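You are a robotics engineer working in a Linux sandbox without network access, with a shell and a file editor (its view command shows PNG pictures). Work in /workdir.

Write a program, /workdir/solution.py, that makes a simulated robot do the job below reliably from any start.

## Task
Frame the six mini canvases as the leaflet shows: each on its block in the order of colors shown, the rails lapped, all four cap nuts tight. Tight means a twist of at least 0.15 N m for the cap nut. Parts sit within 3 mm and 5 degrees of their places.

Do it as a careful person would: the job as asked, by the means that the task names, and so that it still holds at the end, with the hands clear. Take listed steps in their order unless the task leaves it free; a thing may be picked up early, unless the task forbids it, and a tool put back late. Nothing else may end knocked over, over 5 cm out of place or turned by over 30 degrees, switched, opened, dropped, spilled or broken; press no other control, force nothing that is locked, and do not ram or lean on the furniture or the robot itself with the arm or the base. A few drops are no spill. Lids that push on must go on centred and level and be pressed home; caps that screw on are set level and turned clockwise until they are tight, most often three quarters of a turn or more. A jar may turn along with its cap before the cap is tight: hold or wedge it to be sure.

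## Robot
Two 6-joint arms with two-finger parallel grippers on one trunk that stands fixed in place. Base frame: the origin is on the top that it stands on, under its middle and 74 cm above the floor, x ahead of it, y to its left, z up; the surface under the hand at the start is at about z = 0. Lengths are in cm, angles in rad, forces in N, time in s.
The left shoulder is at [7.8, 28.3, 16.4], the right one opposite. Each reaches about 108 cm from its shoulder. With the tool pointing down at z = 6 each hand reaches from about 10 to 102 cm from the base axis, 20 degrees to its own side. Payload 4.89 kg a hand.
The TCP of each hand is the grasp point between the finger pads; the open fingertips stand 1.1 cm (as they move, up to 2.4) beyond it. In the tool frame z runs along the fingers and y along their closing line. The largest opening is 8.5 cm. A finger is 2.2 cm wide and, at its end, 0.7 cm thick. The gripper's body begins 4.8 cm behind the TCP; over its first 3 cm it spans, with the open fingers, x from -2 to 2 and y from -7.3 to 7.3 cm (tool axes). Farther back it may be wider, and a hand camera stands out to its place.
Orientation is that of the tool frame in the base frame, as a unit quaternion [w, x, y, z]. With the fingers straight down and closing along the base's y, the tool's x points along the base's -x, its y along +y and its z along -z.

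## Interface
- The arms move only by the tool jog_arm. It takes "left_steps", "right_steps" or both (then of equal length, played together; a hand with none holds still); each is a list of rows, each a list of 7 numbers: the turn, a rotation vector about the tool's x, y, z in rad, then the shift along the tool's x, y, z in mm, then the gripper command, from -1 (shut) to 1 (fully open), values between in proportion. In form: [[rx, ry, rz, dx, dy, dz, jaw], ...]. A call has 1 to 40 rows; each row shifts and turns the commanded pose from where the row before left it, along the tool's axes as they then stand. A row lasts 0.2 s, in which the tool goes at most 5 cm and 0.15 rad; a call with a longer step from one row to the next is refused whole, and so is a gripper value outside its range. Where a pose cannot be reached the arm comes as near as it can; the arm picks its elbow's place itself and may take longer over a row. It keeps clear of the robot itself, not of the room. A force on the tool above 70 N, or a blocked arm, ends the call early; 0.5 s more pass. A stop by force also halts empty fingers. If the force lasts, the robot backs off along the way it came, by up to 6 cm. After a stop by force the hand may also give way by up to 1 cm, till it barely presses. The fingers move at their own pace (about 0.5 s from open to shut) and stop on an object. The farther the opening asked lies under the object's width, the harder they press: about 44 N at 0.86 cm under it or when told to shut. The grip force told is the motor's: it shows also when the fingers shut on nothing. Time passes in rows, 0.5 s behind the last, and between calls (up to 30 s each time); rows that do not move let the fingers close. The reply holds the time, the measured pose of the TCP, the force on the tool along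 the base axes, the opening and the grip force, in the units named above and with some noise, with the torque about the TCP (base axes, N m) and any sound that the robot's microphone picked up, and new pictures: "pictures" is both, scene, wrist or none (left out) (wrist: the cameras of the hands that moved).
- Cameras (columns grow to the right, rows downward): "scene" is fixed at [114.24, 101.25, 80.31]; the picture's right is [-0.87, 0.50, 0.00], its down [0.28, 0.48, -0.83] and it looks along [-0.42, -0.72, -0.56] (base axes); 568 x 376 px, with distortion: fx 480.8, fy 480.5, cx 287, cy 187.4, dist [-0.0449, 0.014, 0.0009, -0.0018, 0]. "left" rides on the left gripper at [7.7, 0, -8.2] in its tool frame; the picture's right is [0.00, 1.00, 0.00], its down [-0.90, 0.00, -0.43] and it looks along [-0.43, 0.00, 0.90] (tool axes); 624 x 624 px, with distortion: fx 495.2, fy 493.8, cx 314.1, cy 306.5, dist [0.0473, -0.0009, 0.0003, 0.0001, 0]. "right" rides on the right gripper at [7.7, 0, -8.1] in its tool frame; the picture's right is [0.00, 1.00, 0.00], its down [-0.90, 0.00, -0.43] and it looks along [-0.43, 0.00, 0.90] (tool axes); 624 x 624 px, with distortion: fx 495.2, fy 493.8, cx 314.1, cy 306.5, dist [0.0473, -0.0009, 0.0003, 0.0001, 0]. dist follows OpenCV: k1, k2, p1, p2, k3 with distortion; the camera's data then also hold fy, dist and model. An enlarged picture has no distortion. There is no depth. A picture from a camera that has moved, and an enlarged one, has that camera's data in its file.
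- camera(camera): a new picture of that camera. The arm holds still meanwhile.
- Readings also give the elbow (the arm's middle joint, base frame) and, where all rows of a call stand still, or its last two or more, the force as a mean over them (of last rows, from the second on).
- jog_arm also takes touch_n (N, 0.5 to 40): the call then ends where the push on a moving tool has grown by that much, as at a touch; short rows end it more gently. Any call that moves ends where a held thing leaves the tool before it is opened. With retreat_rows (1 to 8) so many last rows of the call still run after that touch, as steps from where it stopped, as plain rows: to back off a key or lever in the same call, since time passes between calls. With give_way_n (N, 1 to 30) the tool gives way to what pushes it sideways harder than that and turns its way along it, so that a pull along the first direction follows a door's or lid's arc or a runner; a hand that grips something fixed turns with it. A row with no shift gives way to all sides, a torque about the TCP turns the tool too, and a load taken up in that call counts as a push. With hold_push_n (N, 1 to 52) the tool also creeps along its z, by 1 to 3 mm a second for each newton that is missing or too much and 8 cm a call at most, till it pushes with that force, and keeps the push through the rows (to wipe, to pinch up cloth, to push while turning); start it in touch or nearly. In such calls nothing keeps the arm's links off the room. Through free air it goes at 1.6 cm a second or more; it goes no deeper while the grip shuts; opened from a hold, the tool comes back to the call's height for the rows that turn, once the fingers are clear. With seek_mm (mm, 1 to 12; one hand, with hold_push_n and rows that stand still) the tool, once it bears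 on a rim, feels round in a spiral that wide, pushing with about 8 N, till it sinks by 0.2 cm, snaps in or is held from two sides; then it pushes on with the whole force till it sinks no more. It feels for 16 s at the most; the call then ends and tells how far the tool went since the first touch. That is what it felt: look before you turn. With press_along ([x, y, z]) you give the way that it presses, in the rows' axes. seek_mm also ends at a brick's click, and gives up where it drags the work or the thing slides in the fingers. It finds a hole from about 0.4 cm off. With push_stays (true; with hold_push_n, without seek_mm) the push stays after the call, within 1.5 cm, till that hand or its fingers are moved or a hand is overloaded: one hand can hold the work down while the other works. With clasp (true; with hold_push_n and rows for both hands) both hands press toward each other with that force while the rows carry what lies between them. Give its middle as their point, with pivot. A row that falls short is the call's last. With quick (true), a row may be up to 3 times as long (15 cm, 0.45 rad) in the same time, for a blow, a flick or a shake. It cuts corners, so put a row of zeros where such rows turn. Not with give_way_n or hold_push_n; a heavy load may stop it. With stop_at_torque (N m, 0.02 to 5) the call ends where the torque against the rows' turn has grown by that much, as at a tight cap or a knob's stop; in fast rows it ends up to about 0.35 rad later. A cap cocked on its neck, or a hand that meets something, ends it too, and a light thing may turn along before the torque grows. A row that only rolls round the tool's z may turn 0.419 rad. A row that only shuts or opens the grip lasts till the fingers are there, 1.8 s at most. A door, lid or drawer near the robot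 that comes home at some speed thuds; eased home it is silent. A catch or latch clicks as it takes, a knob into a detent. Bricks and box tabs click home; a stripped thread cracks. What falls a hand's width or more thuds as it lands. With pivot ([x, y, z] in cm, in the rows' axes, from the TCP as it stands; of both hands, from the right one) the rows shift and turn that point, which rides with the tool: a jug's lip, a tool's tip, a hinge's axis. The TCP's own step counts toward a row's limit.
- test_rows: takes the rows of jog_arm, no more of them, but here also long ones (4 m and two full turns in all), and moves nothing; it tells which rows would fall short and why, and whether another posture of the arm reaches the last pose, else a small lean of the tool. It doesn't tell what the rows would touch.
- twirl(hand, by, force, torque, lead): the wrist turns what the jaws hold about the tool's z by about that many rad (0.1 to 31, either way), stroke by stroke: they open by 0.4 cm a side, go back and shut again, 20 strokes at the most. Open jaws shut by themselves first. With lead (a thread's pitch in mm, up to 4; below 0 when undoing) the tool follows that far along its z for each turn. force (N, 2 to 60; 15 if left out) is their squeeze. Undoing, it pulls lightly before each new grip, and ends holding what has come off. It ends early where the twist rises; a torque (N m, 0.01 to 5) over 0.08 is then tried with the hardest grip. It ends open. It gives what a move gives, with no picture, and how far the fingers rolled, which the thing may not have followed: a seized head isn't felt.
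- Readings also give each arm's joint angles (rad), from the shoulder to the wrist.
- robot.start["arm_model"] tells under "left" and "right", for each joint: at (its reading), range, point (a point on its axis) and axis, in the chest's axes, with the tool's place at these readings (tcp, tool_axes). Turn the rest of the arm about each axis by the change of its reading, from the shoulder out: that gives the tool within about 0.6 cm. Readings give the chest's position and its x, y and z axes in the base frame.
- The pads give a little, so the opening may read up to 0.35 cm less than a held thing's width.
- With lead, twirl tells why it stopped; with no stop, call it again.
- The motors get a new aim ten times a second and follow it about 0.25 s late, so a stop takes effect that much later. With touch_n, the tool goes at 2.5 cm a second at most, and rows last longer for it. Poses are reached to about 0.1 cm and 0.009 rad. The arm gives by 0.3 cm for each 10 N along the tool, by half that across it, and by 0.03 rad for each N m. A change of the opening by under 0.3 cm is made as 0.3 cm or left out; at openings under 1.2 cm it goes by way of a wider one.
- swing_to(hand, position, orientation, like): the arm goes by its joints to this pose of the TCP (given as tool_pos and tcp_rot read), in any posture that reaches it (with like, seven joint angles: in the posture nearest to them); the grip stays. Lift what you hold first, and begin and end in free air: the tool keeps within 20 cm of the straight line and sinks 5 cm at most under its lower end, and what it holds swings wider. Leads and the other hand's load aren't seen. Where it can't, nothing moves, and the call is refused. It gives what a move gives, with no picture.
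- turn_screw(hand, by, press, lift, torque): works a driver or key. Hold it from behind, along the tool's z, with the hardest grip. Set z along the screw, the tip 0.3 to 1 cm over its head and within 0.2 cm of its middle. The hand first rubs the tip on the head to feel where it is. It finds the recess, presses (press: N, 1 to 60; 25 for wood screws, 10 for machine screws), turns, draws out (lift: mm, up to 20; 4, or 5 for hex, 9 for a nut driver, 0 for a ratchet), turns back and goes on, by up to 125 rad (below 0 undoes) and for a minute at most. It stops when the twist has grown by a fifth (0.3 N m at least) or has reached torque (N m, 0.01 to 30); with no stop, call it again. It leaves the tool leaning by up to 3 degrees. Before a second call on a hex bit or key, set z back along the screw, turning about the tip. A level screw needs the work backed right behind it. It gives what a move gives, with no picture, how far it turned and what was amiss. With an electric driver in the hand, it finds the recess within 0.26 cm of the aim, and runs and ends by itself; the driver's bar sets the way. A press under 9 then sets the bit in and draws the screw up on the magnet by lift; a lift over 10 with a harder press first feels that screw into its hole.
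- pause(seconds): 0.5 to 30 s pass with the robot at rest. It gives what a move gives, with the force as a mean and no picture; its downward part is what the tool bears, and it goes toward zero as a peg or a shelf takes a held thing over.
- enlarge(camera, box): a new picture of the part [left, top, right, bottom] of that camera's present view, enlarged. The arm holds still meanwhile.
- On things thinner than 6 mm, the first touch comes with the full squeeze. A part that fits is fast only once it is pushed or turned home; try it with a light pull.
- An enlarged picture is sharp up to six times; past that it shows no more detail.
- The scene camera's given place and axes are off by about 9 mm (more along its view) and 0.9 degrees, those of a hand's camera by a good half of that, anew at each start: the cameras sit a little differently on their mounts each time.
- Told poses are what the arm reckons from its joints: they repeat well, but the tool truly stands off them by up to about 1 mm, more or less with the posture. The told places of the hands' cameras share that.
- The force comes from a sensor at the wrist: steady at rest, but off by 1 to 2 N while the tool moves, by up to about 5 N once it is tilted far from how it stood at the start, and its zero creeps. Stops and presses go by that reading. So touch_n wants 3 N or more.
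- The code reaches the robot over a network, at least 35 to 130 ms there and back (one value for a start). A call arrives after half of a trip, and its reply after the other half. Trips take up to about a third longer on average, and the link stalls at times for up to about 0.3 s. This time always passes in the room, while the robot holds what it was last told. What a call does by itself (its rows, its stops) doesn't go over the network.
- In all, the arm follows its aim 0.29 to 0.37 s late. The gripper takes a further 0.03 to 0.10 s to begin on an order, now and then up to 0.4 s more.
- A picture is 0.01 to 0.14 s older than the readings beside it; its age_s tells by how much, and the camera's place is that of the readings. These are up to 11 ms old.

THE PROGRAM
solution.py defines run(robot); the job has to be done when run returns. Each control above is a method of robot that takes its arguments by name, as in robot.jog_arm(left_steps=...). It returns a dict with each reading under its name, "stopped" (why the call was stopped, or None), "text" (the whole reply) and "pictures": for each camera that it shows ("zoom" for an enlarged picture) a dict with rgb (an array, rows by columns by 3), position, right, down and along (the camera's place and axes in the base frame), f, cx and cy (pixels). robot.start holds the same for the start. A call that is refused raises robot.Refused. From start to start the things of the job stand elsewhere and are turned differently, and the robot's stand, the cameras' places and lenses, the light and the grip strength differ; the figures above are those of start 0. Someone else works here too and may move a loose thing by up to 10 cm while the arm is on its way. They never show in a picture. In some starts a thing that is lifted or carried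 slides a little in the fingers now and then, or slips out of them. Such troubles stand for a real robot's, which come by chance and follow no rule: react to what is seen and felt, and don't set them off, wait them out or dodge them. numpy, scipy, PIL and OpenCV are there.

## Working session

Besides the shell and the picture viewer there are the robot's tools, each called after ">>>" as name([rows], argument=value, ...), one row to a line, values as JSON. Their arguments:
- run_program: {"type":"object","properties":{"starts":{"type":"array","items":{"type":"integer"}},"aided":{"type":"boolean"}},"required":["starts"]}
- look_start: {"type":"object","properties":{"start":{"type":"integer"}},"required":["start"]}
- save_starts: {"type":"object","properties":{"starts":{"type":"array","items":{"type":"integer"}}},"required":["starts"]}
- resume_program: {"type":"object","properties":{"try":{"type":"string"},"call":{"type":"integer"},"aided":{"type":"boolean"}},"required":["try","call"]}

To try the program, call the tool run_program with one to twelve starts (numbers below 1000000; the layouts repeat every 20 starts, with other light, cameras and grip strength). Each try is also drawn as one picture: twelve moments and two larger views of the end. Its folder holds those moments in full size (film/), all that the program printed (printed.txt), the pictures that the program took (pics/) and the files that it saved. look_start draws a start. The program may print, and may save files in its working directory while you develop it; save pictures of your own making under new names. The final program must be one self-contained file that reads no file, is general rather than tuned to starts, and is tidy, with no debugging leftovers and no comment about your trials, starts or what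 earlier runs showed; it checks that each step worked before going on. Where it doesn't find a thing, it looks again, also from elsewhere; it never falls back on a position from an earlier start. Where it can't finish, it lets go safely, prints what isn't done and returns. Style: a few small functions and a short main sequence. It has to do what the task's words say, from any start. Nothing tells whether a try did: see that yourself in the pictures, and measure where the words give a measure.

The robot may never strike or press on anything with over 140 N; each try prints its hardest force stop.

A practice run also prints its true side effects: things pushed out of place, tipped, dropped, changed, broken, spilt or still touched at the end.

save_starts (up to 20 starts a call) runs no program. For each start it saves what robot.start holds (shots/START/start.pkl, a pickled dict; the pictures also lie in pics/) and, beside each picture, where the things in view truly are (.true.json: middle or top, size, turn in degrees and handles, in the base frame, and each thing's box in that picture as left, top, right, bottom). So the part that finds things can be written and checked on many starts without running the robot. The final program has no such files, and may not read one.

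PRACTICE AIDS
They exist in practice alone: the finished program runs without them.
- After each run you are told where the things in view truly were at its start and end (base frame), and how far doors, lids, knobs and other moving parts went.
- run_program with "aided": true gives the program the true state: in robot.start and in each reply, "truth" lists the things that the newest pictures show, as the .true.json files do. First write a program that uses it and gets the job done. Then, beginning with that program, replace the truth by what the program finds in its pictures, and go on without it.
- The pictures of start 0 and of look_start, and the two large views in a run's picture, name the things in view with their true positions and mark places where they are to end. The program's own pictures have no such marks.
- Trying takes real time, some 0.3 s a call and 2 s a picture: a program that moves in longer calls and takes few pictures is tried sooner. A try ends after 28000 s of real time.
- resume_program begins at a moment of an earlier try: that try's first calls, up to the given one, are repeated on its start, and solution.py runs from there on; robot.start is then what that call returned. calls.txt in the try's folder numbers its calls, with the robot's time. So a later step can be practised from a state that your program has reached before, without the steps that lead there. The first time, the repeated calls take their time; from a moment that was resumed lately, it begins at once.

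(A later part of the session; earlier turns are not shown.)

>>> run_program(starts=[60,77,23,26])

```text
start 60: the program ran to its end; ended at 1383 s after 815 calls; force stops 0; side effects: none; picture: runs/028_start60/film.png
truly, at the start (base frame, cm): frame backboard middle [56.8, 1.0, 2.2], turned -174.0 degrees; long rail middle [59.2, -36.6, 1.9], turned -176.0 degrees; short rail middle [59.8, -30.7, 1.9], turned -176.0 degrees; long rail middle [58.4, -25.0, 1.9], turned -176.0 degrees; short rail middle [59.0, -19.2, 1.9], turned -176.0 degrees; purple mini canvas middle [49.5, 31.0, 1.5], turned 90.0 degrees; pink mini canvas middle [58.4, 41.4, 1.5], turned 8.0 degrees; orange mini canvas middle [49.5, 22.5, 1.5], turned 90.0 degrees; yellow mini canvas middle [57.9, 22.3, 1.5], turned -157.0 degrees; teal mini canvas middle [49.5, 39.5, 1.5], turned 90.0 degrees; blue mini canvas middle [57.6, 31.5, 1.5], turned 3.0 degrees; cap nut middle [69.5, 22.3, 1.6], turned 90.0 degrees; cap nut middle [65.8, 28.3, 1.6], turned 125.0 degrees; cap nut middle [71.0, 30.1, 1.6], turned 101.0 degrees; cap nut middle [74.9, 38.8, 1.0], turned 91.0 degrees; parts board middle [57.5, 31.0, 0.5], turned 90.0 degrees
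truly, at the end (base frame, cm): frame backboard middle [56.8, 1.0, 2.2], turned -174.0 degrees; long rail middle [58.9, -36.6, 1.9], turned -176.0 degrees; short rail middle [59.8, -30.7, 1.9], turned -176.0 degrees; long rail middle [56.2, 0.3, 3.9], turned -174.0 degrees; short rail middle [59.0, -19.2, 1.9], turned -176.0 degrees; purple mini canvas middle [49.4, 4.4, 2.6], turned 7.0 degrees; pink mini canvas middle [56.4, 5.1, 2.6], turned 6.0 degrees; orange mini canvas middle [63.4, 5.9, 2.6], turned 6.0 degrees; yellow mini canvas middle [50.4, -3.8, 3.0], turned -174.0 degrees; teal mini canvas middle [57.4, -3.1, 3.0], turned 6.0 degrees; blue mini canvas middle [64.3, -2.3, 3.0], turned 6.0 degrees; cap nut middle [69.5, 22.3, 1.6], turned 90.0 degrees; cap nut middle [65.8, 28.3, 1.6], turned 125.0 degrees; cap nut middle [71.0, 30.1, 1.6], turned 101.0 degrees; cap nut middle [74.9, 38.8, 1.0], turned 91.0 degrees; paint-stained t-shirt middle [34.0, -53.5, 5.4], its own corners (two of the hem, then the upper outer ends) [[31.9, -62.9, 0.2], [32.3, -59.2, 0.1], [41.8, -63.4, 2.1], [35.6, -63.0, 0.2]], the middle of its top edge [33.9, -48.6, 9.9], 12% lying open
At the canvas on block 1: the fingers met something beside the canvas.
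At the long rail 1: the backboard is not where it was.
At the long rail 1: the backboard is not where it was.
At the long rail 1: the long rail does not go in.
At the long rail 1: the backboard is not where it was.
At the long rail 1: the long rail does not go in.
Could not assemble: the long rail 1 could not be put in.
Not done: long rail 1, long rail 2, short rail 1, short rail 2, cap nut 1, cap nut 2, cap nut 3, cap nut 4.

start 77: the program ran to its end; ended at 1198 s after 672 calls; force stops 0; side effects: none; picture: runs/028_start77/film.png
truly, at the start (base frame, cm): frame backboard middle [50.3, -0.7, 2.2], turned 88.0 degrees; long rail middle [49.5, -38.6, 1.9], turned 173.0 degrees; short rail middle [54.5, -34.0, 1.9], turned -179.0 degrees; long rail middle [50.9, -27.1, 1.9], turned 173.0 degrees; short rail middle [47.3, -20.2, 1.9], turned -7.0 degrees; purple mini canvas middle [44.5, 31.0, 1.5], turned 90.0 degrees; pink mini canvas middle [53.6, 39.4, 1.5], turned -98.0 degrees; orange mini canvas middle [45.9, 19.8, 1.5], turned -172.0 degrees; yellow mini canvas middle [56.7, 20.2, 1.5], turned -48.0 degrees; teal mini canvas middle [44.5, 39.5, 1.5], turned 90.0 degrees; blue mini canvas middle [57.4, 30.4, 1.5], turned -172.0 degrees; cap nut middle [69.8, 32.8, 1.0], turned -94.0 degrees; cap nut middle [64.5, 28.1, 1.6], turned 90.0 degrees; cap nut middle [66.6, 18.1, 1.2], turned -53.0 degrees; cap nut middle [66.0, 38.7, 1.6], turned -75.0 degrees; parts board middle [52.5, 31.0, 0.5], turned 90.0 degrees
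truly, at the end (base frame, cm): frame backboard middle [50.3, -0.7, 2.2], turned 88.0 degrees; long rail middle [49.5, -38.6, 1.9], turned 173.0 degrees; short rail middle [54.5, -34.0, 1.9], turned -179.0 degrees; long rail middle [50.9, -27.1, 1.9], turned 173.0 degrees; short rail middle [47.3, -20.2, 1.9], turned -7.0 degrees; purple mini canvas middle [45.9, -7.6, 2.6], turned 88.0 degrees; pink mini canvas middle [46.2, -0.6, 2.6], turned -92.0 degrees; orange mini canvas middle [46.5, 6.4, 2.6], turned 88.0 degrees; yellow mini canvas middle [57.1, 20.0, 1.5], turned -61.0 degrees; teal mini canvas middle [50.2, 16.2, 0.6], turned 94.0 degrees; blue mini canvas middle [54.9, 6.1, 2.6], turned 88.0 degrees; cap nut middle [69.8, 32.8, 1.0], turned -94.0 degrees; cap nut middle [64.5, 28.1, 1.6], turned 90.0 degrees; cap nut middle [66.6, 18.1, 1.2], turned -53.0 degrees; cap nut middle [66.0, 38.7, 1.6], turned -75.0 degrees; parts board middle [50.6, -30.0, 0.5], turned 83.0 degrees
At the canvas on block 1: the arm stopped in row 4 (left hand): the held thing left the tool; the commanded pose is now the measured one.
At the canvas on block 5: the fingers met something beside the canvas.
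At the canvas on block 5: the fingers met something beside the canvas.
At the canvas on block 5: the fingers met something beside the canvas.
At the canvas on block 5: the fingers met something beside the canvas.
At the canvas on block 5: the fingers met something beside the canvas.
Could not assemble: the canvas on block 5 could not be put in.
Not done: canvas on block 5, canvas on block 6, long rail 1, long rail 2, short rail 1, short rail 2, cap nut 1, cap nut 2, cap nut 3, cap nut 4.

start 23: the program ran to its end; ended at 2656 s after 1359 calls; force stops 0; side effects: none; picture: runs/028_start23/film.png
truly, at the start (base frame, cm): frame backboard middle [47.6, 3.5, 2.2], turned 90.0 degrees; long rail middle [48.8, -39.4, 1.9], turned -9.0 degrees; short rail middle [54.1, -32.3, 1.9], turned 177.0 degrees; long rail middle [53.5, -26.5, 1.9], turned 177.0 degrees; short rail middle [54.8, -15.1, 1.1], turned -5.0 degrees; purple mini canvas middle [44.5, 31.0, 1.5], turned 90.0 degrees; pink mini canvas middle [55.5, 39.5, 1.5], turned 90.0 degrees; orange mini canvas middle [46.4, 23.4, 1.5], turned 90.0 degrees; yellow mini canvas middle [55.5, 22.5, 1.5], turned 90.0 degrees; teal mini canvas middle [44.5, 39.5, 1.5], turned 90.0 degrees; blue mini canvas middle [55.5, 31.0, 1.5], turned 90.0 degrees; cap nut middle [64.5, 22.3, 1.6], turned 90.0 degrees; cap nut middle [70.0, 21.9, 1.0], turned -93.0 degrees; cap nut middle [66.4, 36.4, 1.6], turned 143.0 degrees; cap nut middle [63.6, 26.2, 1.6], turned 68.0 degrees; parts board middle [52.5, 31.0, 0.5], turned 90.0 degrees
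truly, at the end (base frame, cm): frame backboard middle [47.4, 3.5, 2.2], turned 90.0 degrees; long rail middle [37.1, 3.7, 2.4], turned 90.0 degrees; short rail middle [47.4, -9.1, 2.4], turned 179.0 degrees; long rail middle [57.6, 3.3, 2.4], turned 90.0 degrees; short rail middle [47.4, 16.2, 2.4], turned 0.0 degrees; purple mini canvas middle [43.2, -3.5, 2.6], turned 89.0 degrees; pink mini canvas middle [43.2, 3.5, 2.6], turned 89.0 degrees; orange mini canvas middle [43.3, 10.6, 2.6], turned 90.0 degrees; yellow mini canvas middle [51.6, -3.6, 2.6], turned 90.0 degrees; teal mini canvas middle [51.6, 3.4, 2.6], turned 90.0 degrees; blue mini canvas middle [51.6, 9.9, 2.8], turned 89.0 degrees; cap nut middle [57.5, -9.2, 4.1], turned 94.0 degrees; cap nut middle [37.1, -9.0, 4.1], turned 131.0 degrees; cap nut middle [60.4, 2.4, 1.0], turned 68.0 degrees; cap nut middle [49.9, 6.6, 2.4], turned 0.0 degrees; paint-stained t-shirt middle [29.0, -53.5, 5.4], its own corners (two of the hem, then the upper outer ends) [[26.9, -62.9, 0.2], [27.3, -59.2, 0.1], [36.8, -63.4, 2.1], [30.6, -63.0, 0.2]], the middle of its top edge [28.9, -48.6, 9.9], 12% lying open
At the short rail 2: the short rail is not where it was.
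At the short rail 2: the short rail is not where it was.
At the cap nut 3: the fingers find no hold on the cap nut.
At the cap nut 3: the fingers find no hold on the cap nut.
At the cap nut 3: the fingers met something beside the cap nut.
At the cap nut 3: the fingers find no hold on the cap nut.
At the cap nut 3: the fingers met something beside the cap nut.
At the cap nut 3: the cap nut is not where it was.
Could not assemble: the cap nut 3 could not be put in.
Not done: cap nut 3, cap nut 4.

start 26: the program ran to its end; ended at 2532 s after 1174 calls; force stops 0; side effects: none; picture: runs/028_start26/film.png
truly, at the start (base frame, cm): frame backboard middle [52.7, 5.9, 2.2], turned -158.0 degrees; long rail middle [54.4, -33.4, 1.9], turned 179.0 degrees; short rail middle [53.0, -25.3, 1.9], turned -2.0 degrees; long rail middle [54.6, -21.8, 1.9], turned 179.0 degrees; short rail middle [55.7, -16.0, 1.9], turned 179.0 degrees; purple mini canvas middle [44.5, 36.0, 1.5], turned 90.0 degrees; pink mini canvas middle [57.5, 43.3, 1.5], turned -91.0 degrees; orange mini canvas middle [46.0, 29.4, 1.5], turned -97.0 degrees; yellow mini canvas middle [58.8, 28.0, 1.5], turned 14.0 degrees; teal mini canvas middle [44.9, 45.4, 1.5], turned -134.0 degrees; blue mini canvas middle [55.5, 36.0, 1.5], turned 90.0 degrees; cap nut middle [64.5, 27.3, 1.6], turned 90.0 degrees; cap nut middle [66.8, 32.6, 1.6], turned 161.0 degrees; cap nut middle [52.7, 28.5, 1.6], turned 29.0 degrees; cap nut middle [66.5, 43.1, 1.6], turned -117.0 degrees; parts board middle [52.5, 36.0, 0.5], turned 90.0 degrees
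truly, at the end (base frame, cm): frame backboard middle [52.6, 6.0, 2.2], turned -159.0 degrees; long rail middle [49.0, 15.6, 2.4], turned -159.0 degrees; short rail middle [40.9, 1.4, 2.4], turned 111.0 degrees; long rail middle [56.4, -3.6, 2.4], turned -159.0 degrees; short rail middle [64.4, 10.6, 2.5], turned 111.0 degrees; purple mini canvas middle [44.5, 7.3, 2.6], turned 21.0 degrees; pink mini canvas middle [51.1, 9.8, 2.6], turned -159.0 degrees; orange mini canvas middle [57.6, 12.4, 2.6], turned -159.0 degrees; yellow mini canvas middle [47.7, -0.5, 2.6], turned 21.0 degrees; teal mini canvas middle [54.2, 2.1, 2.6], turned -159.0 degrees; blue mini canvas middle [60.7, 4.7, 2.6], turned 21.0 degrees; cap nut middle [44.6, -8.1, 4.1], turned -32.0 degrees; cap nut middle [37.2, 10.9, 4.1], turned 135.0 degrees; cap nut middle [47.8, 7.9, 2.4], turned 111.0 degrees; cap nut middle [68.1, 1.0, 4.1], turned 161.0 degrees; paint-stained t-shirt middle [29.0, -48.5, 5.4], its own corners (two of the hem, then the upper outer ends) [[26.9, -57.9, 0.2], [27.3, -54.2, 0.1], [36.8, -58.4, 2.1], [30.6, -58.0, 0.2]], the middle of its top edge [28.9, -43.6, 9.9], 12% lying open
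At the canvas on block 2: the arm stopped in row 4 (right hand): the arm was blocked (forearm on something outside); the commanded pose is now the measured one.
At the canvas on block 4: the arm stopped in row 5 (right hand): the arm was blocked (forearm on something outside); the commanded pose is now the measured one.
At the canvas on block 6: the arm stopped in row 4 (right hand): the arm was blocked (forearm on something outside); the commanded pose is now the measured one.
At the long rail 2: the arm stopped in row 5 (right hand): the arm was blocked (forearm on something outside); the commanded pose is now the measured one.
At the short rail 2: the arm stopped in row 4 (right hand): the arm was blocked (forearm on something outside); the commanded pose is now the measured one.
At the cap nut 2: the arm stopped in row 4 (right hand): the arm was blocked (forearm on something outside); the commanded pose is now the measured one.
At the cap nut 4: the fingers find no hold on the cap nut.
At the cap nut 4: the arm stopped in row 5 (right hand): the arm was blocked (forearm on something outside); the commanded pose is now the measured one.
At the cap nut 4: the fingers find no hold on the cap nut.
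At the cap nut 4: the fingers find no hold on the cap nut.
At the cap nut 4: the arm stopped in row 5 (right hand): the arm was blocked (forearm on something outside); the commanded pose is now the measured one.
At the cap nut 4: the fingers find no hold on the cap nut.
Could not assemble: the cap nut 4 could not be put in.
Not done: cap nut 4.
```

```bash
cd /workdir && wc -l src/*.py && cat src/a_geometry.py src/b_vision.py
```

```text
  277 src/a_geometry.py
  194 src/b_vision.py
  196 src/c_find.py
  142 src/d_arm.py
  148 src/e_plan.py
  226 src/f_bench.py
  289 src/g_work.py
   11 src/z_main.py
 1483 total
"""Assemble the floater frame: six canvases, four lapped rails and four cap nuts.

Lengths are in cm, angles in rad. A pose is a 4 x 4 matrix in the base frame.
"""
from dataclasses import dataclass, replace
from itertools import product

import cv2
import numpy as np
from scipy import ndimage
from scipy.optimize import least_squares, linear_sum_assignment
from scipy.spatial.transform import Rotation

PI = np.pi
inv = np.linalg.inv


# ---------------------------------------------------------------- geometry

def shift(x=0.0, y=0.0, z=0.0):
    T = np.eye(4)
    T[:3, 3] = x, y, z
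    return T


def turn(x=0.0, y=0.0, z=0.0):
    T = np.eye(4)
    T[:3, :3] = Rotation.from_rotvec([x, y, z]).as_matrix()
    return T


def flat(x, y, z, yaw=0.0):
    return shift(x, y, z) @ turn(z=yaw)


DOWN = turn(y=PI)
CORNERS = np.array(list(product((-1, 1), repeat=3)))


def carry(T, points):
    return np.asarray(points, float) @ T[:3, :3].T + T[:3, 3]


def rotvec(T):
    return Rotation.from_matrix(T[..., :3, :3]).as_rotvec()


def unit(vectors):
    return vectors / (np.linalg.norm(vectors, axis=-1, keepdims=True) + 1e-12)


def heading(T):
    return np.arctan2(T[1, 0], T[0, 0])


def lean(T):
    """The angle between a pose's z axis and the vertical."""
    return np.arccos(np.clip(T[2, 2], -1, 1))


def gap(A, B):
    return np.linalg.norm(A[:3, 3] - B[:3, 3])


def swing(A, B):
    return np.linalg.norm(rotvec(inv(A) @ B))


def nudged(T, step, axes=np.eye(3)):
    """T shifted by step[:3] and turned about its origin by step[3:], both along these axes."""
    out = turn(*axes @ step[3:]) @ T
    out[:3, 3] = T[:3, 3] + axes @ step[:3]
    return out


def rectangle(length, width, z, x=0.0, y=0.0):
    return np.array([[-1, -1, 0], [1, -1, 0], [1, 1, 0], [-1, 1, 0]]) * [length / 2, width / 2, 0] + [x, y, z]


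def circle(radius, z, x=0.0, y=0.0, corners=20):
    angle = np.arange(corners) * 2 * PI / corners
    return np.c_[x + radius * np.cos(angle), y + radius * np.sin(angle), np.full(corners, z)]


def distance_to_boxes(points, boxes):
    """Signed distance of each point to the nearest of the boxes, given as (pose, half sizes)."""
    poses, halves = np.array([b[0] for b in boxes]), np.array([b[1] for b in boxes])
    out = np.abs((points[None] - poses[:, None, :3, 3]) @ poses[:, :3, :3]) - halves[:, None]
    return (np.linalg.norm(np.maximum(out, 0), axis=2) + np.minimum(out.max(2), 0)).min(0)


def corners_of(boxes):
    return np.concatenate([carry(pose, CORNERS * half) for pose, half in boxes])


def hidden(points, eye, boxes):
    """Whether one of the boxes lies between each point and the eye."""
    out = np.zeros(len(points), bool)
    for pose, half in boxes:
        back = inv(pose)
        start = carry(back, points)
        way = carry(back, eye) - start + 1e-9
        a, b = (-np.array(half) - start) / way, (half - start) / way
        out |= np.maximum(np.minimum(a, b).max(1), 0) < np.minimum(np.maximum(a, b).min(1), 1)
    return out


# ---------------------------------------------------------------- the kit's shapes

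def edges_of(*rings):
    """Edges (start, end, the two faces' normals) of the solid that these stacked polygons span."""
    rings = np.array(rings, float)
    ahead = np.roll(rings, -1, 1)
    sides = np.cross(ahead[:-1] - rings[:-1], rings[1:] - rings[:-1])
    cap = np.cross(rings[0], ahead[0]).sum(0) * np.ones_like(rings[:1])
    faces = np.concatenate([-cap, sides, cap])
    faces /= np.linalg.norm(faces, axis=2, keepdims=True)
    around = np.stack([rings, ahead, faces[:-1], faces[1:]], 2)
    along = np.stack([rings[:-1], rings[1:], faces[1:-1], np.roll(faces[1:-1], 1, 1)], 2)
    return np.concatenate([around.reshape(-1, 4, 3), along.reshape(-1, 4, 3)])


def marking(ring, facing):
    """The edges of a hole or a line drawn on a face that looks up (1) or down (-1)."""
    normal = np.tile([0.0, 0.0, facing], (len(ring), 1))
    return np.stack([ring, np.roll(ring, -1, 0), normal, normal], 1)


class Shape:
    """Points along a solid's edges, for finding it in pictures, and boxes that fill it."""

    def __init__(self, edges, boxes, size, rounding=0.0):
        self.edges = edges = np.concatenate(edges)
        lengths = np.linalg.norm(edges[:, 1] - edges[:, 0], axis=1)
        counts = np.maximum(1, np.round(5 * np.sqrt(lengths) - 1)).astype(int)
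        share = np.concatenate([(np.arange(n) + 0.5) / n for n in counts])[:, None]
        start, end, self.face_a, self.face_b = np.repeat(edges, counts, 0).transpose(1, 0, 2)
        self.points = start + share * (end - start)
        self.tangents = (end - start) / np.repeat(lengths, counts)[:, None]
        bend = (self.face_a * self.face_b).sum(1)
        self.crease = (bend < 0.85) | (bend > 0.9999)
        self.rounding = rounding
        self.cores = self.points - rounding * (self.face_a + self.face_b) / (1 + bend)[:, None]
        self.boxes = [(shift(*middle), np.array(sides) / 2) for middle, sides in boxes]
        self.size = np.array(size)

    def boxes_at(self, pose, grown=0.0):
        return [(pose @ T, half + grown) for T, half in self.boxes]


PLATE_TOP, BLOCK_TOP, STUD_TOP, TRAY_TOP = 1.4, 2.85, 4.3, 0.9
CANVAS_SEAT = 2.57
STUD_X, STUD_Y = 12.6, 10.2
BLOCKS = [(x, y) for y in (4.2, -4.2) for x in (-7.0, 0.0, 7.0)]
STUDS = list(product((-STUD_X, STUD_X), (-STUD_Y, STUD_Y)))
RAIL_WIDTH, RAIL_HEIGHT, HOLE_RADIUS = 2.2, 2.0, 0.38


def stud_edges(x, y, foot):
    return edges_of(*(circle(r, z, x, y, 12) for r, z in ((0.3, foot), (0.3, 4.1), (0.2, STUD_TOP))))


def backboard_shape():
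    edges = [edges_of(rectangle(27.4, 22.6, 0), rectangle(27.4, 22.6, PLATE_TOP))]
    boxes = [((0, 0, PLATE_TOP / 2), (27.4, 22.6, PLATE_TOP))]
    for x, y in BLOCKS:
        edges.append(edges_of(rectangle(2.85, 4.85, PLATE_TOP, x, y), rectangle(2.85, 4.85, 2.57, x, y),
                              rectangle(2.46, 4.46, BLOCK_TOP, x, y)))
        boxes.append(((x, y, 2.0), (2.7, 4.7, 1.4)))
    for x, y in STUDS:
        edges.append(stud_edges(x, y, PLATE_TOP))
        boxes.append(((x, y, STUD_TOP / 2), (0.45, 0.45, STUD_TOP)))
    return Shape(edges, boxes, (27.4, 22.6, STUD_TOP), 0.08)


def canvas_shape():
    """Its long side lies along x."""
    edges = [edges_of(rectangle(7, 5, -0.6), rectangle(7, 5, 0.6)), marking(rectangle(5, 3, -0.6), -1),
             marking(rectangle(6, 4, -0.6), -1)]
    return Shape(edges, [((0, 0, 0), (7, 5, 1.2))], (7, 5, 1.2), 0.15)


def rail_shape(hole_x, lap_side):
    """A rail along x whose laps are its lower (-1) or upper (1) half."""
    end, step, h = hole_x + RAIL_WIDTH / 2, hole_x - RAIL_WIDTH / 2, lap_side * RAIL_HEIGHT / 2
    outline = np.array([(-end, h), (end, h), (end, 0), (step, 0), (step, -h), (-step, -h), (-step, 0), (-end, 0)])
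    rings = [np.insert(outline[::lap_side], 1, y, axis=1) for y in (-1.088, 1.088)]
    edges = [edges_of(*rings)]
    for x in (-hole_x, hole_x):
        edges += [marking(circle(HOLE_RADIUS, z, x), facing) for z, facing in ((h, lap_side), (0, -lap_side))]
    edges.append(marking(rectangle(2 * step, 2.176, h), lap_side)[1::2])
    boxes = [((0, 0, 0), (2 * step, RAIL_WIDTH, RAIL_HEIGHT)), ((0, 0, h / 2), (2 * end, RAIL_WIDTH, abs(h)))]
    return Shape(edges, boxes, (2 * end, RAIL_WIDTH, RAIL_HEIGHT), 0.1)


def nut_shape():
    """Its thread opens downward."""
    rings = [circle(r, z) for r, z in ((0.985, -0.7), (1.06, -0.62), (1.06, 0.62), (0.985, 0.7))]
    return Shape([edges_of(*rings), marking(circle(0.35, -0.7), -1)], [((0, 0, 0), (1.5, 1.5, 1.4))], (2.1, 2.1, 1.4))


BACKBOARD, CANVAS, NUT = backboard_shape(), canvas_shape(), nut_shape()
STUD = Shape([stud_edges(0, 0, 3.4)] * 4, [((0, 0, STUD_TOP / 2), (0.45, 0.45, STUD_TOP))], (0.6, 0.6, STUD_TOP))
LONG_RAIL, SHORT_RAIL = RAILS = rail_shape(STUD_X, -1), rail_shape(STUD_Y, 1)
NAMES = {CANVAS: "canvas", LONG_RAIL: "long rail", SHORT_RAIL: "short rail", NUT: "cap nut"}

# The leaflet's frame lies in the middle of its sheet, with x to the reader's right and y up the page; two struts prop it.
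LEAFLET_WIDTH, LEAFLET_HEIGHT, LEAFLET_SLOPE = 42.0, 30.2, np.radians(60)
LEAFLET_ON_FOOT = shift(y=-9.85) @ turn(x=LEAFLET_SLOPE) @ shift(y=0.4 + LEAFLET_HEIGHT / 2)
PLAN_ON_LEAFLET, PLAN_SCALE = shift(15.2, -8.5), 0.332
LEAFLET = Shape([marking(rectangle(LEAFLET_WIDTH, LEAFLET_HEIGHT, 0), 1)],
                [((0, 0, -0.2), (LEAFLET_WIDTH, LEAFLET_HEIGHT, 0.3)), *(((x, -3, -3.8), (0.5, 10, 7)) for x in (-12.4, 12.4))],
                (LEAFLET_WIDTH, LEAFLET_HEIGHT, 0.3))


@dataclass(eq=False)
class Thing:
    name: str
    shape: Shape
    pose: np.ndarray
    score: float = 0.0
    colour: np.ndarray = None

    def boxes(self, grown=0.0):
        return self.shape.boxes_at(self.pose, grown)

    def points(self):
        return carry(self.pose, self.shape.points)

    def at(self, pose, score=None):
        return replace(self, pose=pose, score=self.score if score is None else score)


def riding(pose, things):
    """Things that are given in the frame of this pose, in the base frame."""
    return [thing.at(pose @ thing.pose) for thing in things]


def boxes_of(things, grown=0.0):
    return [box for thing in things for box in thing.boxes(grown)]


def frame_shape(seated):
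    """The backboard and the parts that are seated on it, as one shape."""
    edges = [np.concatenate([carry(part.pose, part.shape.edges[:, :2]), part.shape.edges[:, 2:] @ part.pose[:3, :3].T], 1) for part in seated]
    shape = Shape([BACKBOARD.edges, *edges], [], BACKBOARD.size, 0.1)
    shape.boxes = [*BACKBOARD.boxes, *boxes_of(seated)]
    return shape


# ---------------------------------------------------------------- the gripper's shape

CAMERA_IN_TOOL = shift(7.7, 0, -8.2) @ turn(y=-0.446) @ turn(z=PI / 2)
FULL_OPENING = 8.5


def tip_reach(opening):
    """How far the fingertips stand beyond the TCP; the fingers swing on 5.75 cm links."""
    return np.sqrt(5.75 ** 2 - (opening / 2 - 0.55) ** 2) - 3.3


def finger_boxes(opening):
    tip, boxes = tip_reach(opening), []
    for side in (-1, 1):
        for thick, wide, start, end in ((0.75, 2.2, 0, 4), (1.25, 2.0, 0.7, 4), (1.9, 2.7, 3, 6), (3.6, 4, 4.2, 9)):
            boxes.append((shift(0, side * (opening + thick) / 2, tip - (start + end) / 2),
                          np.array([wide, thick, end - start]) / 2))
    return boxes


def gripper_boxes(opening):
    """The fingers, the body and the camera."""
    return [*finger_boxes(opening), (shift(0, 0, -12), np.array([3.8, 4.5, 4.2])), (shift(7, 0, -9.5), np.array([3.2, 2.5, 2.5]))]


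def placed(pose, boxes):
    return [(pose @ T, half) for T, half in boxes]


# ---------------------------------------------------------------- pictures

class Camera:
    """What is learnt about a camera: how it sits off its told place, and its colour cast."""

    def __init__(self):
        self.offset = np.eye(4)
        self.cast = np.zeros(2)


class View:
    """A picture, with the pose of the camera and the fingers that stand in it."""

    def __init__(self, picture, camera, tool=None, opening=FULL_OPENING):
        self.camera, self.tool = camera, tool
        self.image = cv2.GaussianBlur(picture["rgb"].astype(np.float32), (0, 0), 0.7)
        self.told = shift(*picture["position"])
        self.told[:3, :3] = Rotation.from_matrix(np.c_[picture["right"], picture["down"], picture["along"]]).as_matrix()
        self.focal = np.array([picture["f"], picture.get("fy", picture["f"])])
        self.centre = np.array([picture["cx"], picture["cy"]])
        self.dist = picture.get("dist", np.zeros(5))
        self.fingers = [] if tool is None else [(tool @ T, half + 0.1) for T, half in finger_boxes(opening)]

    @property
    def pose(self):
        return self.told @ self.camera.offset

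    def project(self, points, pose=None):
        local = carry(inv(self.pose if pose is None else pose), points)
        depth = np.maximum(local[..., 2], 0.1)
        x, y = local[..., 0] / depth, local[..., 1] / depth
        k1, k2, p1, p2, k3 = self.dist
        r2 = np.minimum(x * x + y * y, 2)
        radial = 1 + r2 * (k1 + r2 * (k2 + r2 * k3))
        return np.stack([x * radial + 2 * p1 * x * y + p2 * (r2 + 2 * x * x),
                         y * radial + 2 * p2 * x * y + p1 * (r2 + 2 * y * y)], -1) * self.focal + self.centre

    def shows(self, points, boxes=()):
        pixels = self.project(points)
        inside = ((pixels > 4) & (pixels < np.array(self.image.shape[1::-1]) - 5)).all(1)
        inside[inside] = ~hidden(points[inside], self.pose[:3, 3], [*self.fingers, *boxes])
        return inside

    def sample(self, pixels):
        pixels = pixels.astype(np.float32)
        return cv2.remap(self.image, pixels[..., 0], pixels[..., 1], cv2.INTER_LINEAR, borderMode=cv2.BORDER_REPLICATE)

    def colours(self, points):
        """Warmth (yellow against blue), redness (red against green) and lightness at rows of points."""
        r, g, b = np.moveaxis(np.log(self.sample(self.project(points)) + 10), -1, 0)
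        return np.stack([(r + g) / 2 - b - self.camera.cast[0], r - g - self.camera.cast[1], (r + g + b) / 3], -1)


# ---------------------------------------------------------------- fitting a shape to the edges in pictures

PROFILE_STEP = 0.5


def visible_edges(view, shape, pose, boxes):
    """The edge points that the view shows (shape's frame), their normals in the picture, and which are outline."""
    sight = carry(inv(pose), view.pose[:3, 3]) - shape.points
    front_a, front_b = (sight * shape.face_a).sum(1) > 0, (sight * shape.face_b).sum(1) > 0
    outline = front_a != front_b
    keep = outline | (front_a & shape.crease)
    keep[keep] = view.shows(carry(pose, shape.points[keep]), [*shape.boxes_at(pose, -0.08), *boxes])
    facing, rim = unit(shape.face_a + shape.face_b)[keep], unit(np.cross(shape.tangents, sight))[keep]
    rim *= np.where((rim * facing).sum(1, keepdims=True) < 0, -1, 1)
    points = shape.cores[keep] + shape.rounding * np.where(outline[keep, None], rim, facing)
    pixels = view.project(carry(pose, points))
    along, outward = (view.project(carry(pose, points + 0.01 * way)) - pixels for way in (shape.tangents[keep], rim))
    normals = unit(along[:, ::-1] * [1, -1])
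    return points, normals * np.where((normals * outward).sum(1, keepdims=True) < 0, -1, 1), outline[keep]


def edge_evidence(view, pixels, normals, outline, reach):
    """How much the picture looks like an edge (0 to 1) at each step along each normal; mere shading counts less."""
    steps = np.arange(-reach - 8, reach + 8.1, PROFILE_STEP)
    lines = pixels[:, None] + normals[:, None] * steps[:, None]
    across = normals[:, None, ::-1] * [1, -1]
    profile = sum(view.sample(lines + k * across) for k in (-1.3, 0, 1.3)) / 3
    level = ndimage.uniform_filter1d(profile, 13, axis=1) + 20
    slopes = np.gradient(profile, PROFILE_STEP, axis=1) / level
    slope = np.linalg.norm(slopes - 0.5 * slopes.mean(2, keepdims=True), axis=2)
    peak = ndimage.maximum_filter1d(slope, 7, axis=1) + 1e-6
    beyond = np.roll(ndimage.uniform_filter1d(slope, 7, axis=1), -10, axis=1) * outline[:, None]
    evidence = (slope / peak) ** 2 * peak ** 2 / (peak ** 2 + 0.025 ** 2 + 2 * beyond ** 2)
    return (evidence * np.where(outline, 1.0, 0.6)[:, None])[:, 16:-16]


def edge_problem(shape, pose, views, boxes, spread, axes):
    """For all visible edge points: how each moves along its normal with the pose, and the evidence there."""
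    found = []
    for view in views:
        points, normals, outline = visible_edges(view, shape, pose, boxes)
        if len(points):
            pixels = view.project(carry(pose, points))
            moves = [view.project(carry(nudged(pose, 1e-3 * way, axes), points)) - pixels for way in np.eye(6)]
            found.append((view, pixels, normals, outline, (np.array(moves) * normals).sum(2).T * 1e3))
    if not found:
        return np.zeros((0, 6)), np.zeros((0, 1)), np.zeros(0)
    motion = np.concatenate([f[4] for f in found])
    reach = int(np.clip(2.2 * np.percentile(np.linalg.norm(motion * spread, axis=1), 90) + 3, 4, 70))
    evidence = np.concatenate([edge_evidence(*f[:4], reach) for f in found])
    return motion, evidence, np.where(np.concatenate([f[3] for f in found]), 1.0, 0.6)


def search_step(motion, evidence, spread, rng):
    """The change of pose that gathers most evidence, by ever narrower random search."""
    rows, middle = np.arange(len(motion)), evidence.shape[1] // 2
    mean, scale = np.zeros(6), np.diag(spread)
    for _ in range(6):
        trials = mean + rng.standard_normal((400, 6)) @ scale.T
        blur = 0.25 * np.median(np.linalg.norm(motion @ scale, axis=1)) / PROFILE_STEP
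        soft = ndimage.gaussian_filter1d(ndimage.maximum_filter1d(evidence, 2 * int(blur) + 1, axis=1), max(blur / 2, 1.0), axis=1)
        columns = np.clip(np.round(trials @ motion.T / PROFILE_STEP).astype(int) + middle, 0, 2 * middle)
        best = trials[np.argsort(-soft[rows, columns].sum(1))[:30]]
        mean = best[:10].mean(0)
        scale = np.linalg.cholesky(np.cov(best.T) + np.diag(0.03 * spread + 1e-6) ** 2)
    return mean


def polish_step(motion, evidence, spread):
    """The change of pose that lays each edge point on the nearest edge in the picture."""
    steps = (np.arange(evidence.shape[1]) - evidence.shape[1] // 2) * PROFILE_STEP
    change = np.zeros(6)
    for window in np.geomspace(1.5, 0.7, 12):
        pull = evidence * np.exp(-0.5 * ((steps - (motion @ change)[:, None]) / window) ** 2)
        weight = pull.sum(1) + 1e-9
        target = pull @ steps / weight
        change = np.linalg.solve(motion.T * weight @ motion + np.diag(5 / (spread + 1e-6) ** 2),
                                 motion.T @ (weight * target))
    return change


def descend(thing, views, spread, boxes, axes, rounds, rng):
    """One search for the thing, in rounds that look this share of the spread far; a share of 0 only polishes."""
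    pose = thing.pose
    for share in rounds:
        motion, evidence, worth = edge_problem(thing.shape, pose, views, boxes, spread * share, axes)
        if len(motion) < 20:
            return thing.at(pose, 0.0)
        step = search_step(motion, evidence, spread * share, rng) if share else polish_step(motion, evidence, spread)
        pose = nudged(pose, step, axes)
    columns = np.round(motion @ step / PROFILE_STEP).astype(int)[:, None] + evidence.shape[1] // 2 + np.arange(-2, 3)
    confirmed = np.take_along_axis(evidence, np.clip(columns, 0, evidence.shape[1] - 1), 1).max(1).sum() / worth.sum()
    if_uncovered = sum(len(visible_edges(view, thing.shape, pose, [])[0]) for view in views)
    return thing.at(pose, confirmed * len(motion) / max(len(motion), 0.75 * if_uncovered))


def fit(thing, views, spread, others=(), axes=np.eye(3), tries=10):
    """The thing moved to where the views show it, searching about `spread` (x, y, z and three turns) far.

    Its score is the share of its edges that the pictures confirm, and less if the others cover much of it.
    """
    search = (views, np.array(spread, float), boxes_of(others, 0.05), axes)
    rng = np.random.default_rng(0)
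    found = descend(thing, *search, (0.15, 0, 0), rng)
    for attempt in range(tries):
        start = thing.at(nudged(thing.pose, min(attempt, 1) * rng.uniform(-1.2, 1.2, 6) * spread, axes))
        found = best([found, descend(start, *search, (1, 0.35, 0, 0), rng)])
        found = best([found, descend(found, *search, (0.4, 0, 0), rng)])
        if found.score > 0.94 - 0.015 * attempt:
            break
    return found


def best(things):
    return max(things, key=lambda thing: thing.score, default=None)


def calibrate(camera, views, board):
    """Learn the camera's offset and colour cast from views of the bare backboard; gives the board and the misfit."""
    sightings = []
    for view in views:
        seen = fit(board, [view], (0.7, 0.7, 0.5, 0.01, 0.01, 0.03), tries=2)
        if seen.score > 0.5:
            points, normals, _ = visible_edges(view, BACKBOARD, seen.pose, [])
            sightings.append((view, points, normals, view.project(carry(seen.pose, points))))
    if len(sightings) < max(4, len(views) - 1):
        return board, np.inf

    def misfit(x):
        pose, offset = nudged(board.pose, x[:6]), nudged(np.eye(4), x[6:])
        edges = [((view.project(carry(pose, points), view.told @ offset) - pixels) * normals).sum(1)
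                 / np.sqrt(len(points)) / 0.12 for view, points, normals, pixels in sightings]
        return np.concatenate([*edges, [pose[2, 3] / 0.06], pose[2, :2] / 0.002, x[6:9] / 0.5, x[9:] / 0.015])

    result = least_squares(misfit, np.zeros(12), x_scale=[1, 1, 1, 0.03, 0.03, 0.03] * 2)
    pose, camera.offset = nudged(board.pose, result.x[:6]), nudged(np.eye(4), result.x[6:])
    bare = carry(pose, [[(x, y, PLATE_TOP) for x in (-3.5, 3.5) for y in np.linspace(-8, 8, 17)]])
    camera.cast = camera.cast + np.median([view.colours(bare)[0, :, :2] for view in views], axis=(0, 1))
    return Thing("backboard", BACKBOARD, flat(*pose[:2, 3], 0, heading(pose)), 1.0), 0.12 * np.sqrt(2 * result.cost / len(sightings))
```

```bash
cd /workdir && cat src/c_find.py
```

```text
# ---------------------------------------------------------------- finding things on the table

SURE, LIKELY = 0.75, 0.65
# How far to search for a part that lies square to the table, and for one that leans.
SPREADS = {CANVAS: ((0.4, 0.4, 0.4, 0, 0, 0.08), (0.4, 0.4, 0.5, 0.17, 0.15, 0.05)),
           NUT: ((0.4, 0.4, 0.5, 0, 0, 0.3), (0.3, 0.3, 0.3, 0.3, 0.3, 0.1)),
           **dict.fromkeys(RAILS, ((0.7, 0.3, 0.5, 0, 0, 0.015), (0.4, 0.3, 0.5, 0.15, 0.04, 0.01)))}
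FACE = np.array([(x, y, 0.5) for x in np.linspace(-0.4, 0.4, 9) for y in np.linspace(-0.4, 0.4, 7)])


class Overhead:
    """The views merged into a map of colours, as seen from above at one height; glare counts for little."""
    CELL, CORNER, CELLS = 0.25, np.array([24.0, -60.0]), (248, 496)

    def __init__(self, views, height):
        grid = np.dstack([np.indices(self.CELLS).transpose(1, 2, 0) * self.CELL + self.CORNER, np.full(self.CELLS, height)])
        self.grid, total, count = grid, np.zeros(grid.shape, np.float32), np.zeros(self.CELLS, np.float32)
        for view in views:
            colours = view.colours(grid)
            weight = view.shows(grid.reshape(-1, 3)).reshape(self.CELLS) * (0.2 + np.linalg.norm(colours[..., :2], axis=2)) ** 3
            total += colours * weight[..., None]
            count += weight
        self.known = count > 0
        self.colours = total / np.maximum(count, 1e-6)[..., None]
        self.colours[~self.known] = np.median(self.colours[self.known], axis=0)

    def match(self, likeness, patches, yaw_step, apart, count, least):
        """The best places (x, y, yaw) for a pattern of patches (x, y, length, width, weight) on the map."""
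        radius = int(max(np.hypot(abs(x) + a / 2, abs(y) + b / 2) for x, y, a, b, _ in patches) / self.CELL) + 1
        cells = np.dstack([*np.indices((2 * radius + 1,) * 2) - radius, np.zeros((2 * radius + 1,) * 2)]) * self.CELL
        yaws, scores = np.arange(0, PI, yaw_step), []
        for yaw in yaws:
            local, kernel = carry(turn(z=-yaw), cells)[..., :2], 0
            for x, y, a, b, weight in patches:
                cover = np.clip((np.array([a, b]) / 2 - np.abs(local - [x, y])) / self.CELL + 0.5, 0, 1).prod(2)
                kernel = kernel + weight * cover / cover.sum()
            scores.append(cv2.filter2D(likeness.astype(np.float32), -1, kernel) * self.known)
        top, which, places = np.max(scores, 0), np.argmax(scores, 0), []
        while len(places) < count and top.max() > least:
            cell = np.unravel_index(top.argmax(), top.shape)
            x, y, yaw = *self.grid[cell][:2], yaws[which[cell]]
            places.append((x, y, yaw, top.max()))
            top[(np.abs(carry(inv(flat(x, y, 0, yaw)), self.grid)[..., :2]) < apart).all(2)] = 0
        return places


def surround(length, width, band, weight):
    """Patches that frame a rectangle."""
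    return [(s * (length + band) / 2, 0, band, width, weight / 4) for s in (-1, 1)] + \
           [(0, s * (width + band) / 2, length, band, weight / 4) for s in (-1, 1)]


def find_backboard(views, seated=(), yaw_before=PI / 2):
    """The backboard, by the dark grid that stays bare between the blocks; of its two like turns, the nearer one."""
    top = Overhead(views, 2.2)
    warmth, redness, light = top.colours.transpose(2, 0, 1)
    table = np.median(top.colours[top.known], axis=0)
    dark = np.clip((table[2] + 0.2 - light) / 0.4, 0, 1) * np.clip(1.5 - np.hypot(warmth, redness) / 0.3, 0, 1)
    patches = [(x, 0, 1.6, 17, 0.2) for x in (-10.5, -3.5, 3.5, 10.5)] + [(0, 0, 22, 1.0, 0.2)]
    patches += [(x, y, 2.6, 4.6, -1 / 6) for x, y in BLOCKS]
    poses = [flat(x, y, 0, yaw + PI * round((yaw_before - yaw) / PI)) for x, y, yaw, _ in top.match(dark, patches, 0.05, (3, 3), 3, 0.1)]
    frame = best(fit(Thing("backboard", frame_shape(seated), pose), views, (0.7, 0.7, 0, 0, 0, 0.03), tries=3) for pose in poses)
    return frame and replace(frame, shape=BACKBOARD)


def leaflet_at(x, y, yaw):
    """The sheet's pose for a leaflet whose foot has its middle at (x, y); at yaw 0 it faces away from the robot."""
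    return flat(x, y, 0, yaw + PI / 2) @ LEAFLET_ON_FOOT


def find_leaflet(views):
    """The leaflet, by its pale sheet against what lies round it."""
    poses = np.array([leaflet_at(*place) for place in product(np.arange(12, 34), np.arange(-20, 22), np.arange(-0.5, 0.51, 0.05))])
    rim = LEAFLET.points[::3]
    contrast = np.zeros(len(poses))
    for view, (margin, sign) in product(views, ((-1.0, 1), (1.0, -1))):
        ring = rim * (1 + 2 * margin / LEAFLET.size)
        warmth, redness, light = view.colours(ring @ poses[:, :3, :3].transpose(0, 2, 1) + poses[:, None, :3, 3]).T
        contrast += sign * (light - 1.5 * np.hypot(warmth, redness)).mean(0)
    return best(fit(Thing("leaflet", LEAFLET, poses[k]), views, (0.8, 0.8, 0, 0, 0, 0.03)) for k in np.argsort(-contrast)[:3])


def read_plan(views, leaflet):
    """The colour that the leaflet's view from above shows for each block."""
    patch = np.array([(x, y, 0) for x in np.linspace(-1.4, 1.4, 5) for y in np.linspace(-2.2, 2.2, 7)])
    cells = [carry(leaflet.pose @ PLAN_ON_LEAFLET, PLAN_SCALE * (patch + [x, y, 0])) for x, y in BLOCKS]
    return [colour_at(cell, views) for cell in cells]


def colour_at(points, views, boxes=()):
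    """The middling warmth, redness and lightness at those of the points that the views show."""
    seen = np.concatenate([view.colours(points[None])[0, view.shows(points, boxes)] for view in views])
    return np.median(seen, axis=0) if len(seen) else np.zeros(3)


def likely_places(top, shape):
    """Where the map's colours suggest a part of this shape; paint and brass lie off the woods' range of colours."""
    warmth, redness, _ = top.colours.transpose(2, 0, 1)
    wood = np.clip(0.92 * warmth + 0.38 * redness, 0, 0.62)
    paint = np.clip(np.hypot(warmth - 0.92 * wood, redness - 0.38 * wood) / 0.25, 0, 1)
    length, width, _ = shape.size
    if shape is CANVAS:
        likeness = np.maximum(paint, np.clip((warmth - 0.38) / 0.2, 0, 1))
        return top.match(likeness, [(0, 0, length, width, 1), *surround(length, width, 1, -0.6)], 0.13, (1, 1), 40, 0.4)
    if shape is NUT:
        likeness = np.clip((warmth - 0.4) / 0.3, 0, 1) * np.clip((0.42 * warmth - redness) / 0.1, 0, 1)
        return top.match(likeness, [(0, 0, 1.8, 1.8, 1), *surround(2.8, 2.8, 0.8, -0.7)], PI, (1.3, 1.3), 30, 0.2)
    likeness = np.clip((warmth - 0.38) / 0.14, 0, 1) * (1 - 0.7 * paint)
    patches = [(0, 0, length, width, 0.6)]
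    for side in (-1, 1):
        patches += [(side * (length / 2 - 1), 0, 2, 1.6, 0.2), (side * (length / 2 + 1.3), 0, 2, 1.6, -0.2), (0, side * 1.7, length, 0.8, -0.15)]
    return top.match(likeness, patches, 0.02, (length / 2, 1.8), 8, 0.35)


def postures(shape):
    """The ways in which a part may lie, the usual one first."""
    if shape is NUT:
        return [turn(), *(turn(z=k * PI / 3) @ turn(y=PI / 2) for k in range(6)), turn(y=PI)]
    return [turn(x=k * PI / 2) for k in range(1 if shape is CANVAS else 4)]


def thread_on_top(nut, views):
    """How much (0 to 1) the face taken for the nut's top shows the dark hole of its underside."""
    middle, ring = (carry(nut.pose, circle(radius, 0.7)) for radius in (0.12, 0.7))
    depths = [colour_at(ring, [view])[2] - colour_at(middle, [view])[2] for view in views
              if unit(view.pose[:3, 3] - middle[0]) @ nut.pose[:3, 2] > 0.3 and view.shows(ring).all()]
    return np.clip(np.mean(depths) / 0.5, 0, 1) if depths else 0.0


def squared_up(nut):
    """The nut with its y axis level, and standing quite straight if it nearly does."""
    x, y, _ = nut.pose[:3, 2]
    yaw, tilt = (np.arctan2(y, x), lean(nut.pose)) if np.hypot(x, y) > 0.15 else (0, PI * round(lean(nut.pose) / PI))
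    return nut.at(flat(*nut.pose[:3, 3], yaw) @ turn(y=tilt))


def locate(part, views, others, tries=4):
    """The part where the views show it, near its present pose; lying square to the table is the likelier case."""
    level, tilted = SPREADS[part.shape]
    axes = turn(z=heading(part.pose))[:3, :3]
    found = fit(part, views, level, others, axes, tries)
    if found.score < 0.9:
        leaning = fit(found, views, tilted, others, axes, tries)
        found = leaning if leaning.score > found.score + 0.045 else found
    if part.shape is NUT:
        return squared_up(found.at(found.pose, found.score - 0.4 * thread_on_top(found, views)))
    return found


def identify(shape, place, views, others):
    """The part of this shape that lies about at this place, in whichever posture fits best."""
    ends = carry(place, [(-shape.size[0] / 2, 0, 0), (shape.size[0] / 2, 0, 0)])
    views = sorted((view for view in views if view.shows(ends).any()), key=lambda view: gap(view.pose, place))[:4]
    found = []
    for posture in postures(shape):
        found.append(locate(Thing(NAMES[shape], shape, place @ posture), views, others))
        if found[-1].score > 0.88:
            break
    part = best(found)
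    part.colour = colour_at(carry(part.pose, FACE * shape.size), views, boxes_of(others))
    return part


def overlaps(shape, pose, things):
    """Whether a part at this pose would stand inside one of the things."""
    inner = np.array(list(product(np.linspace(-1, 1, 15), (-1, 0, 1), (0,)))) * (shape.size / 2 - 0.8)
    return distance_to_boxes(carry(pose, inner), boxes_of(things)).min() < -0.15


def find_parts(views, seats, known):
    """The loose parts that the views show beside the known things, as many as there are seats; one may be in the first."""
    found = [part for part in [identify(seats[0].shape, seats[0].pose, views, known)] if part.score > SURE]

    def fits_in(shape, pose):
        missing = sum(seat.shape is shape for seat in seats) - sum(part.shape is shape for part in found)
        return missing > 0 and not overlaps(shape, pose, [*known, *found])

    def credible(part, least):
        sunk = -distance_to_boxes(part.points(), boxes_of([*known, *found])).min()
        return part.score > least and sunk < 0.3 and fits_in(part.shape, part.pose)

    for height in (2.2, 4.2):
        top = Overhead(views, height)
        for shapes in (RAILS, (CANVAS,), (NUT,)):
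            places, doubtful = [(*place, shape) for shape in shapes for place in likely_places(top, shape)], []
            for x, y, yaw, _, shape in sorted(places, key=lambda place: -place[3]):
                place = flat(x, y, height - 0.6, yaw)
                if fits_in(shape, place) and sum(gap(part.pose, place) < 4 for part in doubtful) < 3:
                    part = identify(shape, place, views, [*known, *found])
                    (found if credible(part, SURE) else doubtful).append(part)
            for part in sorted(doubtful, key=lambda part: -part.score):
                if credible(part, LIKELY):
                    found.append(part)
    return found
```

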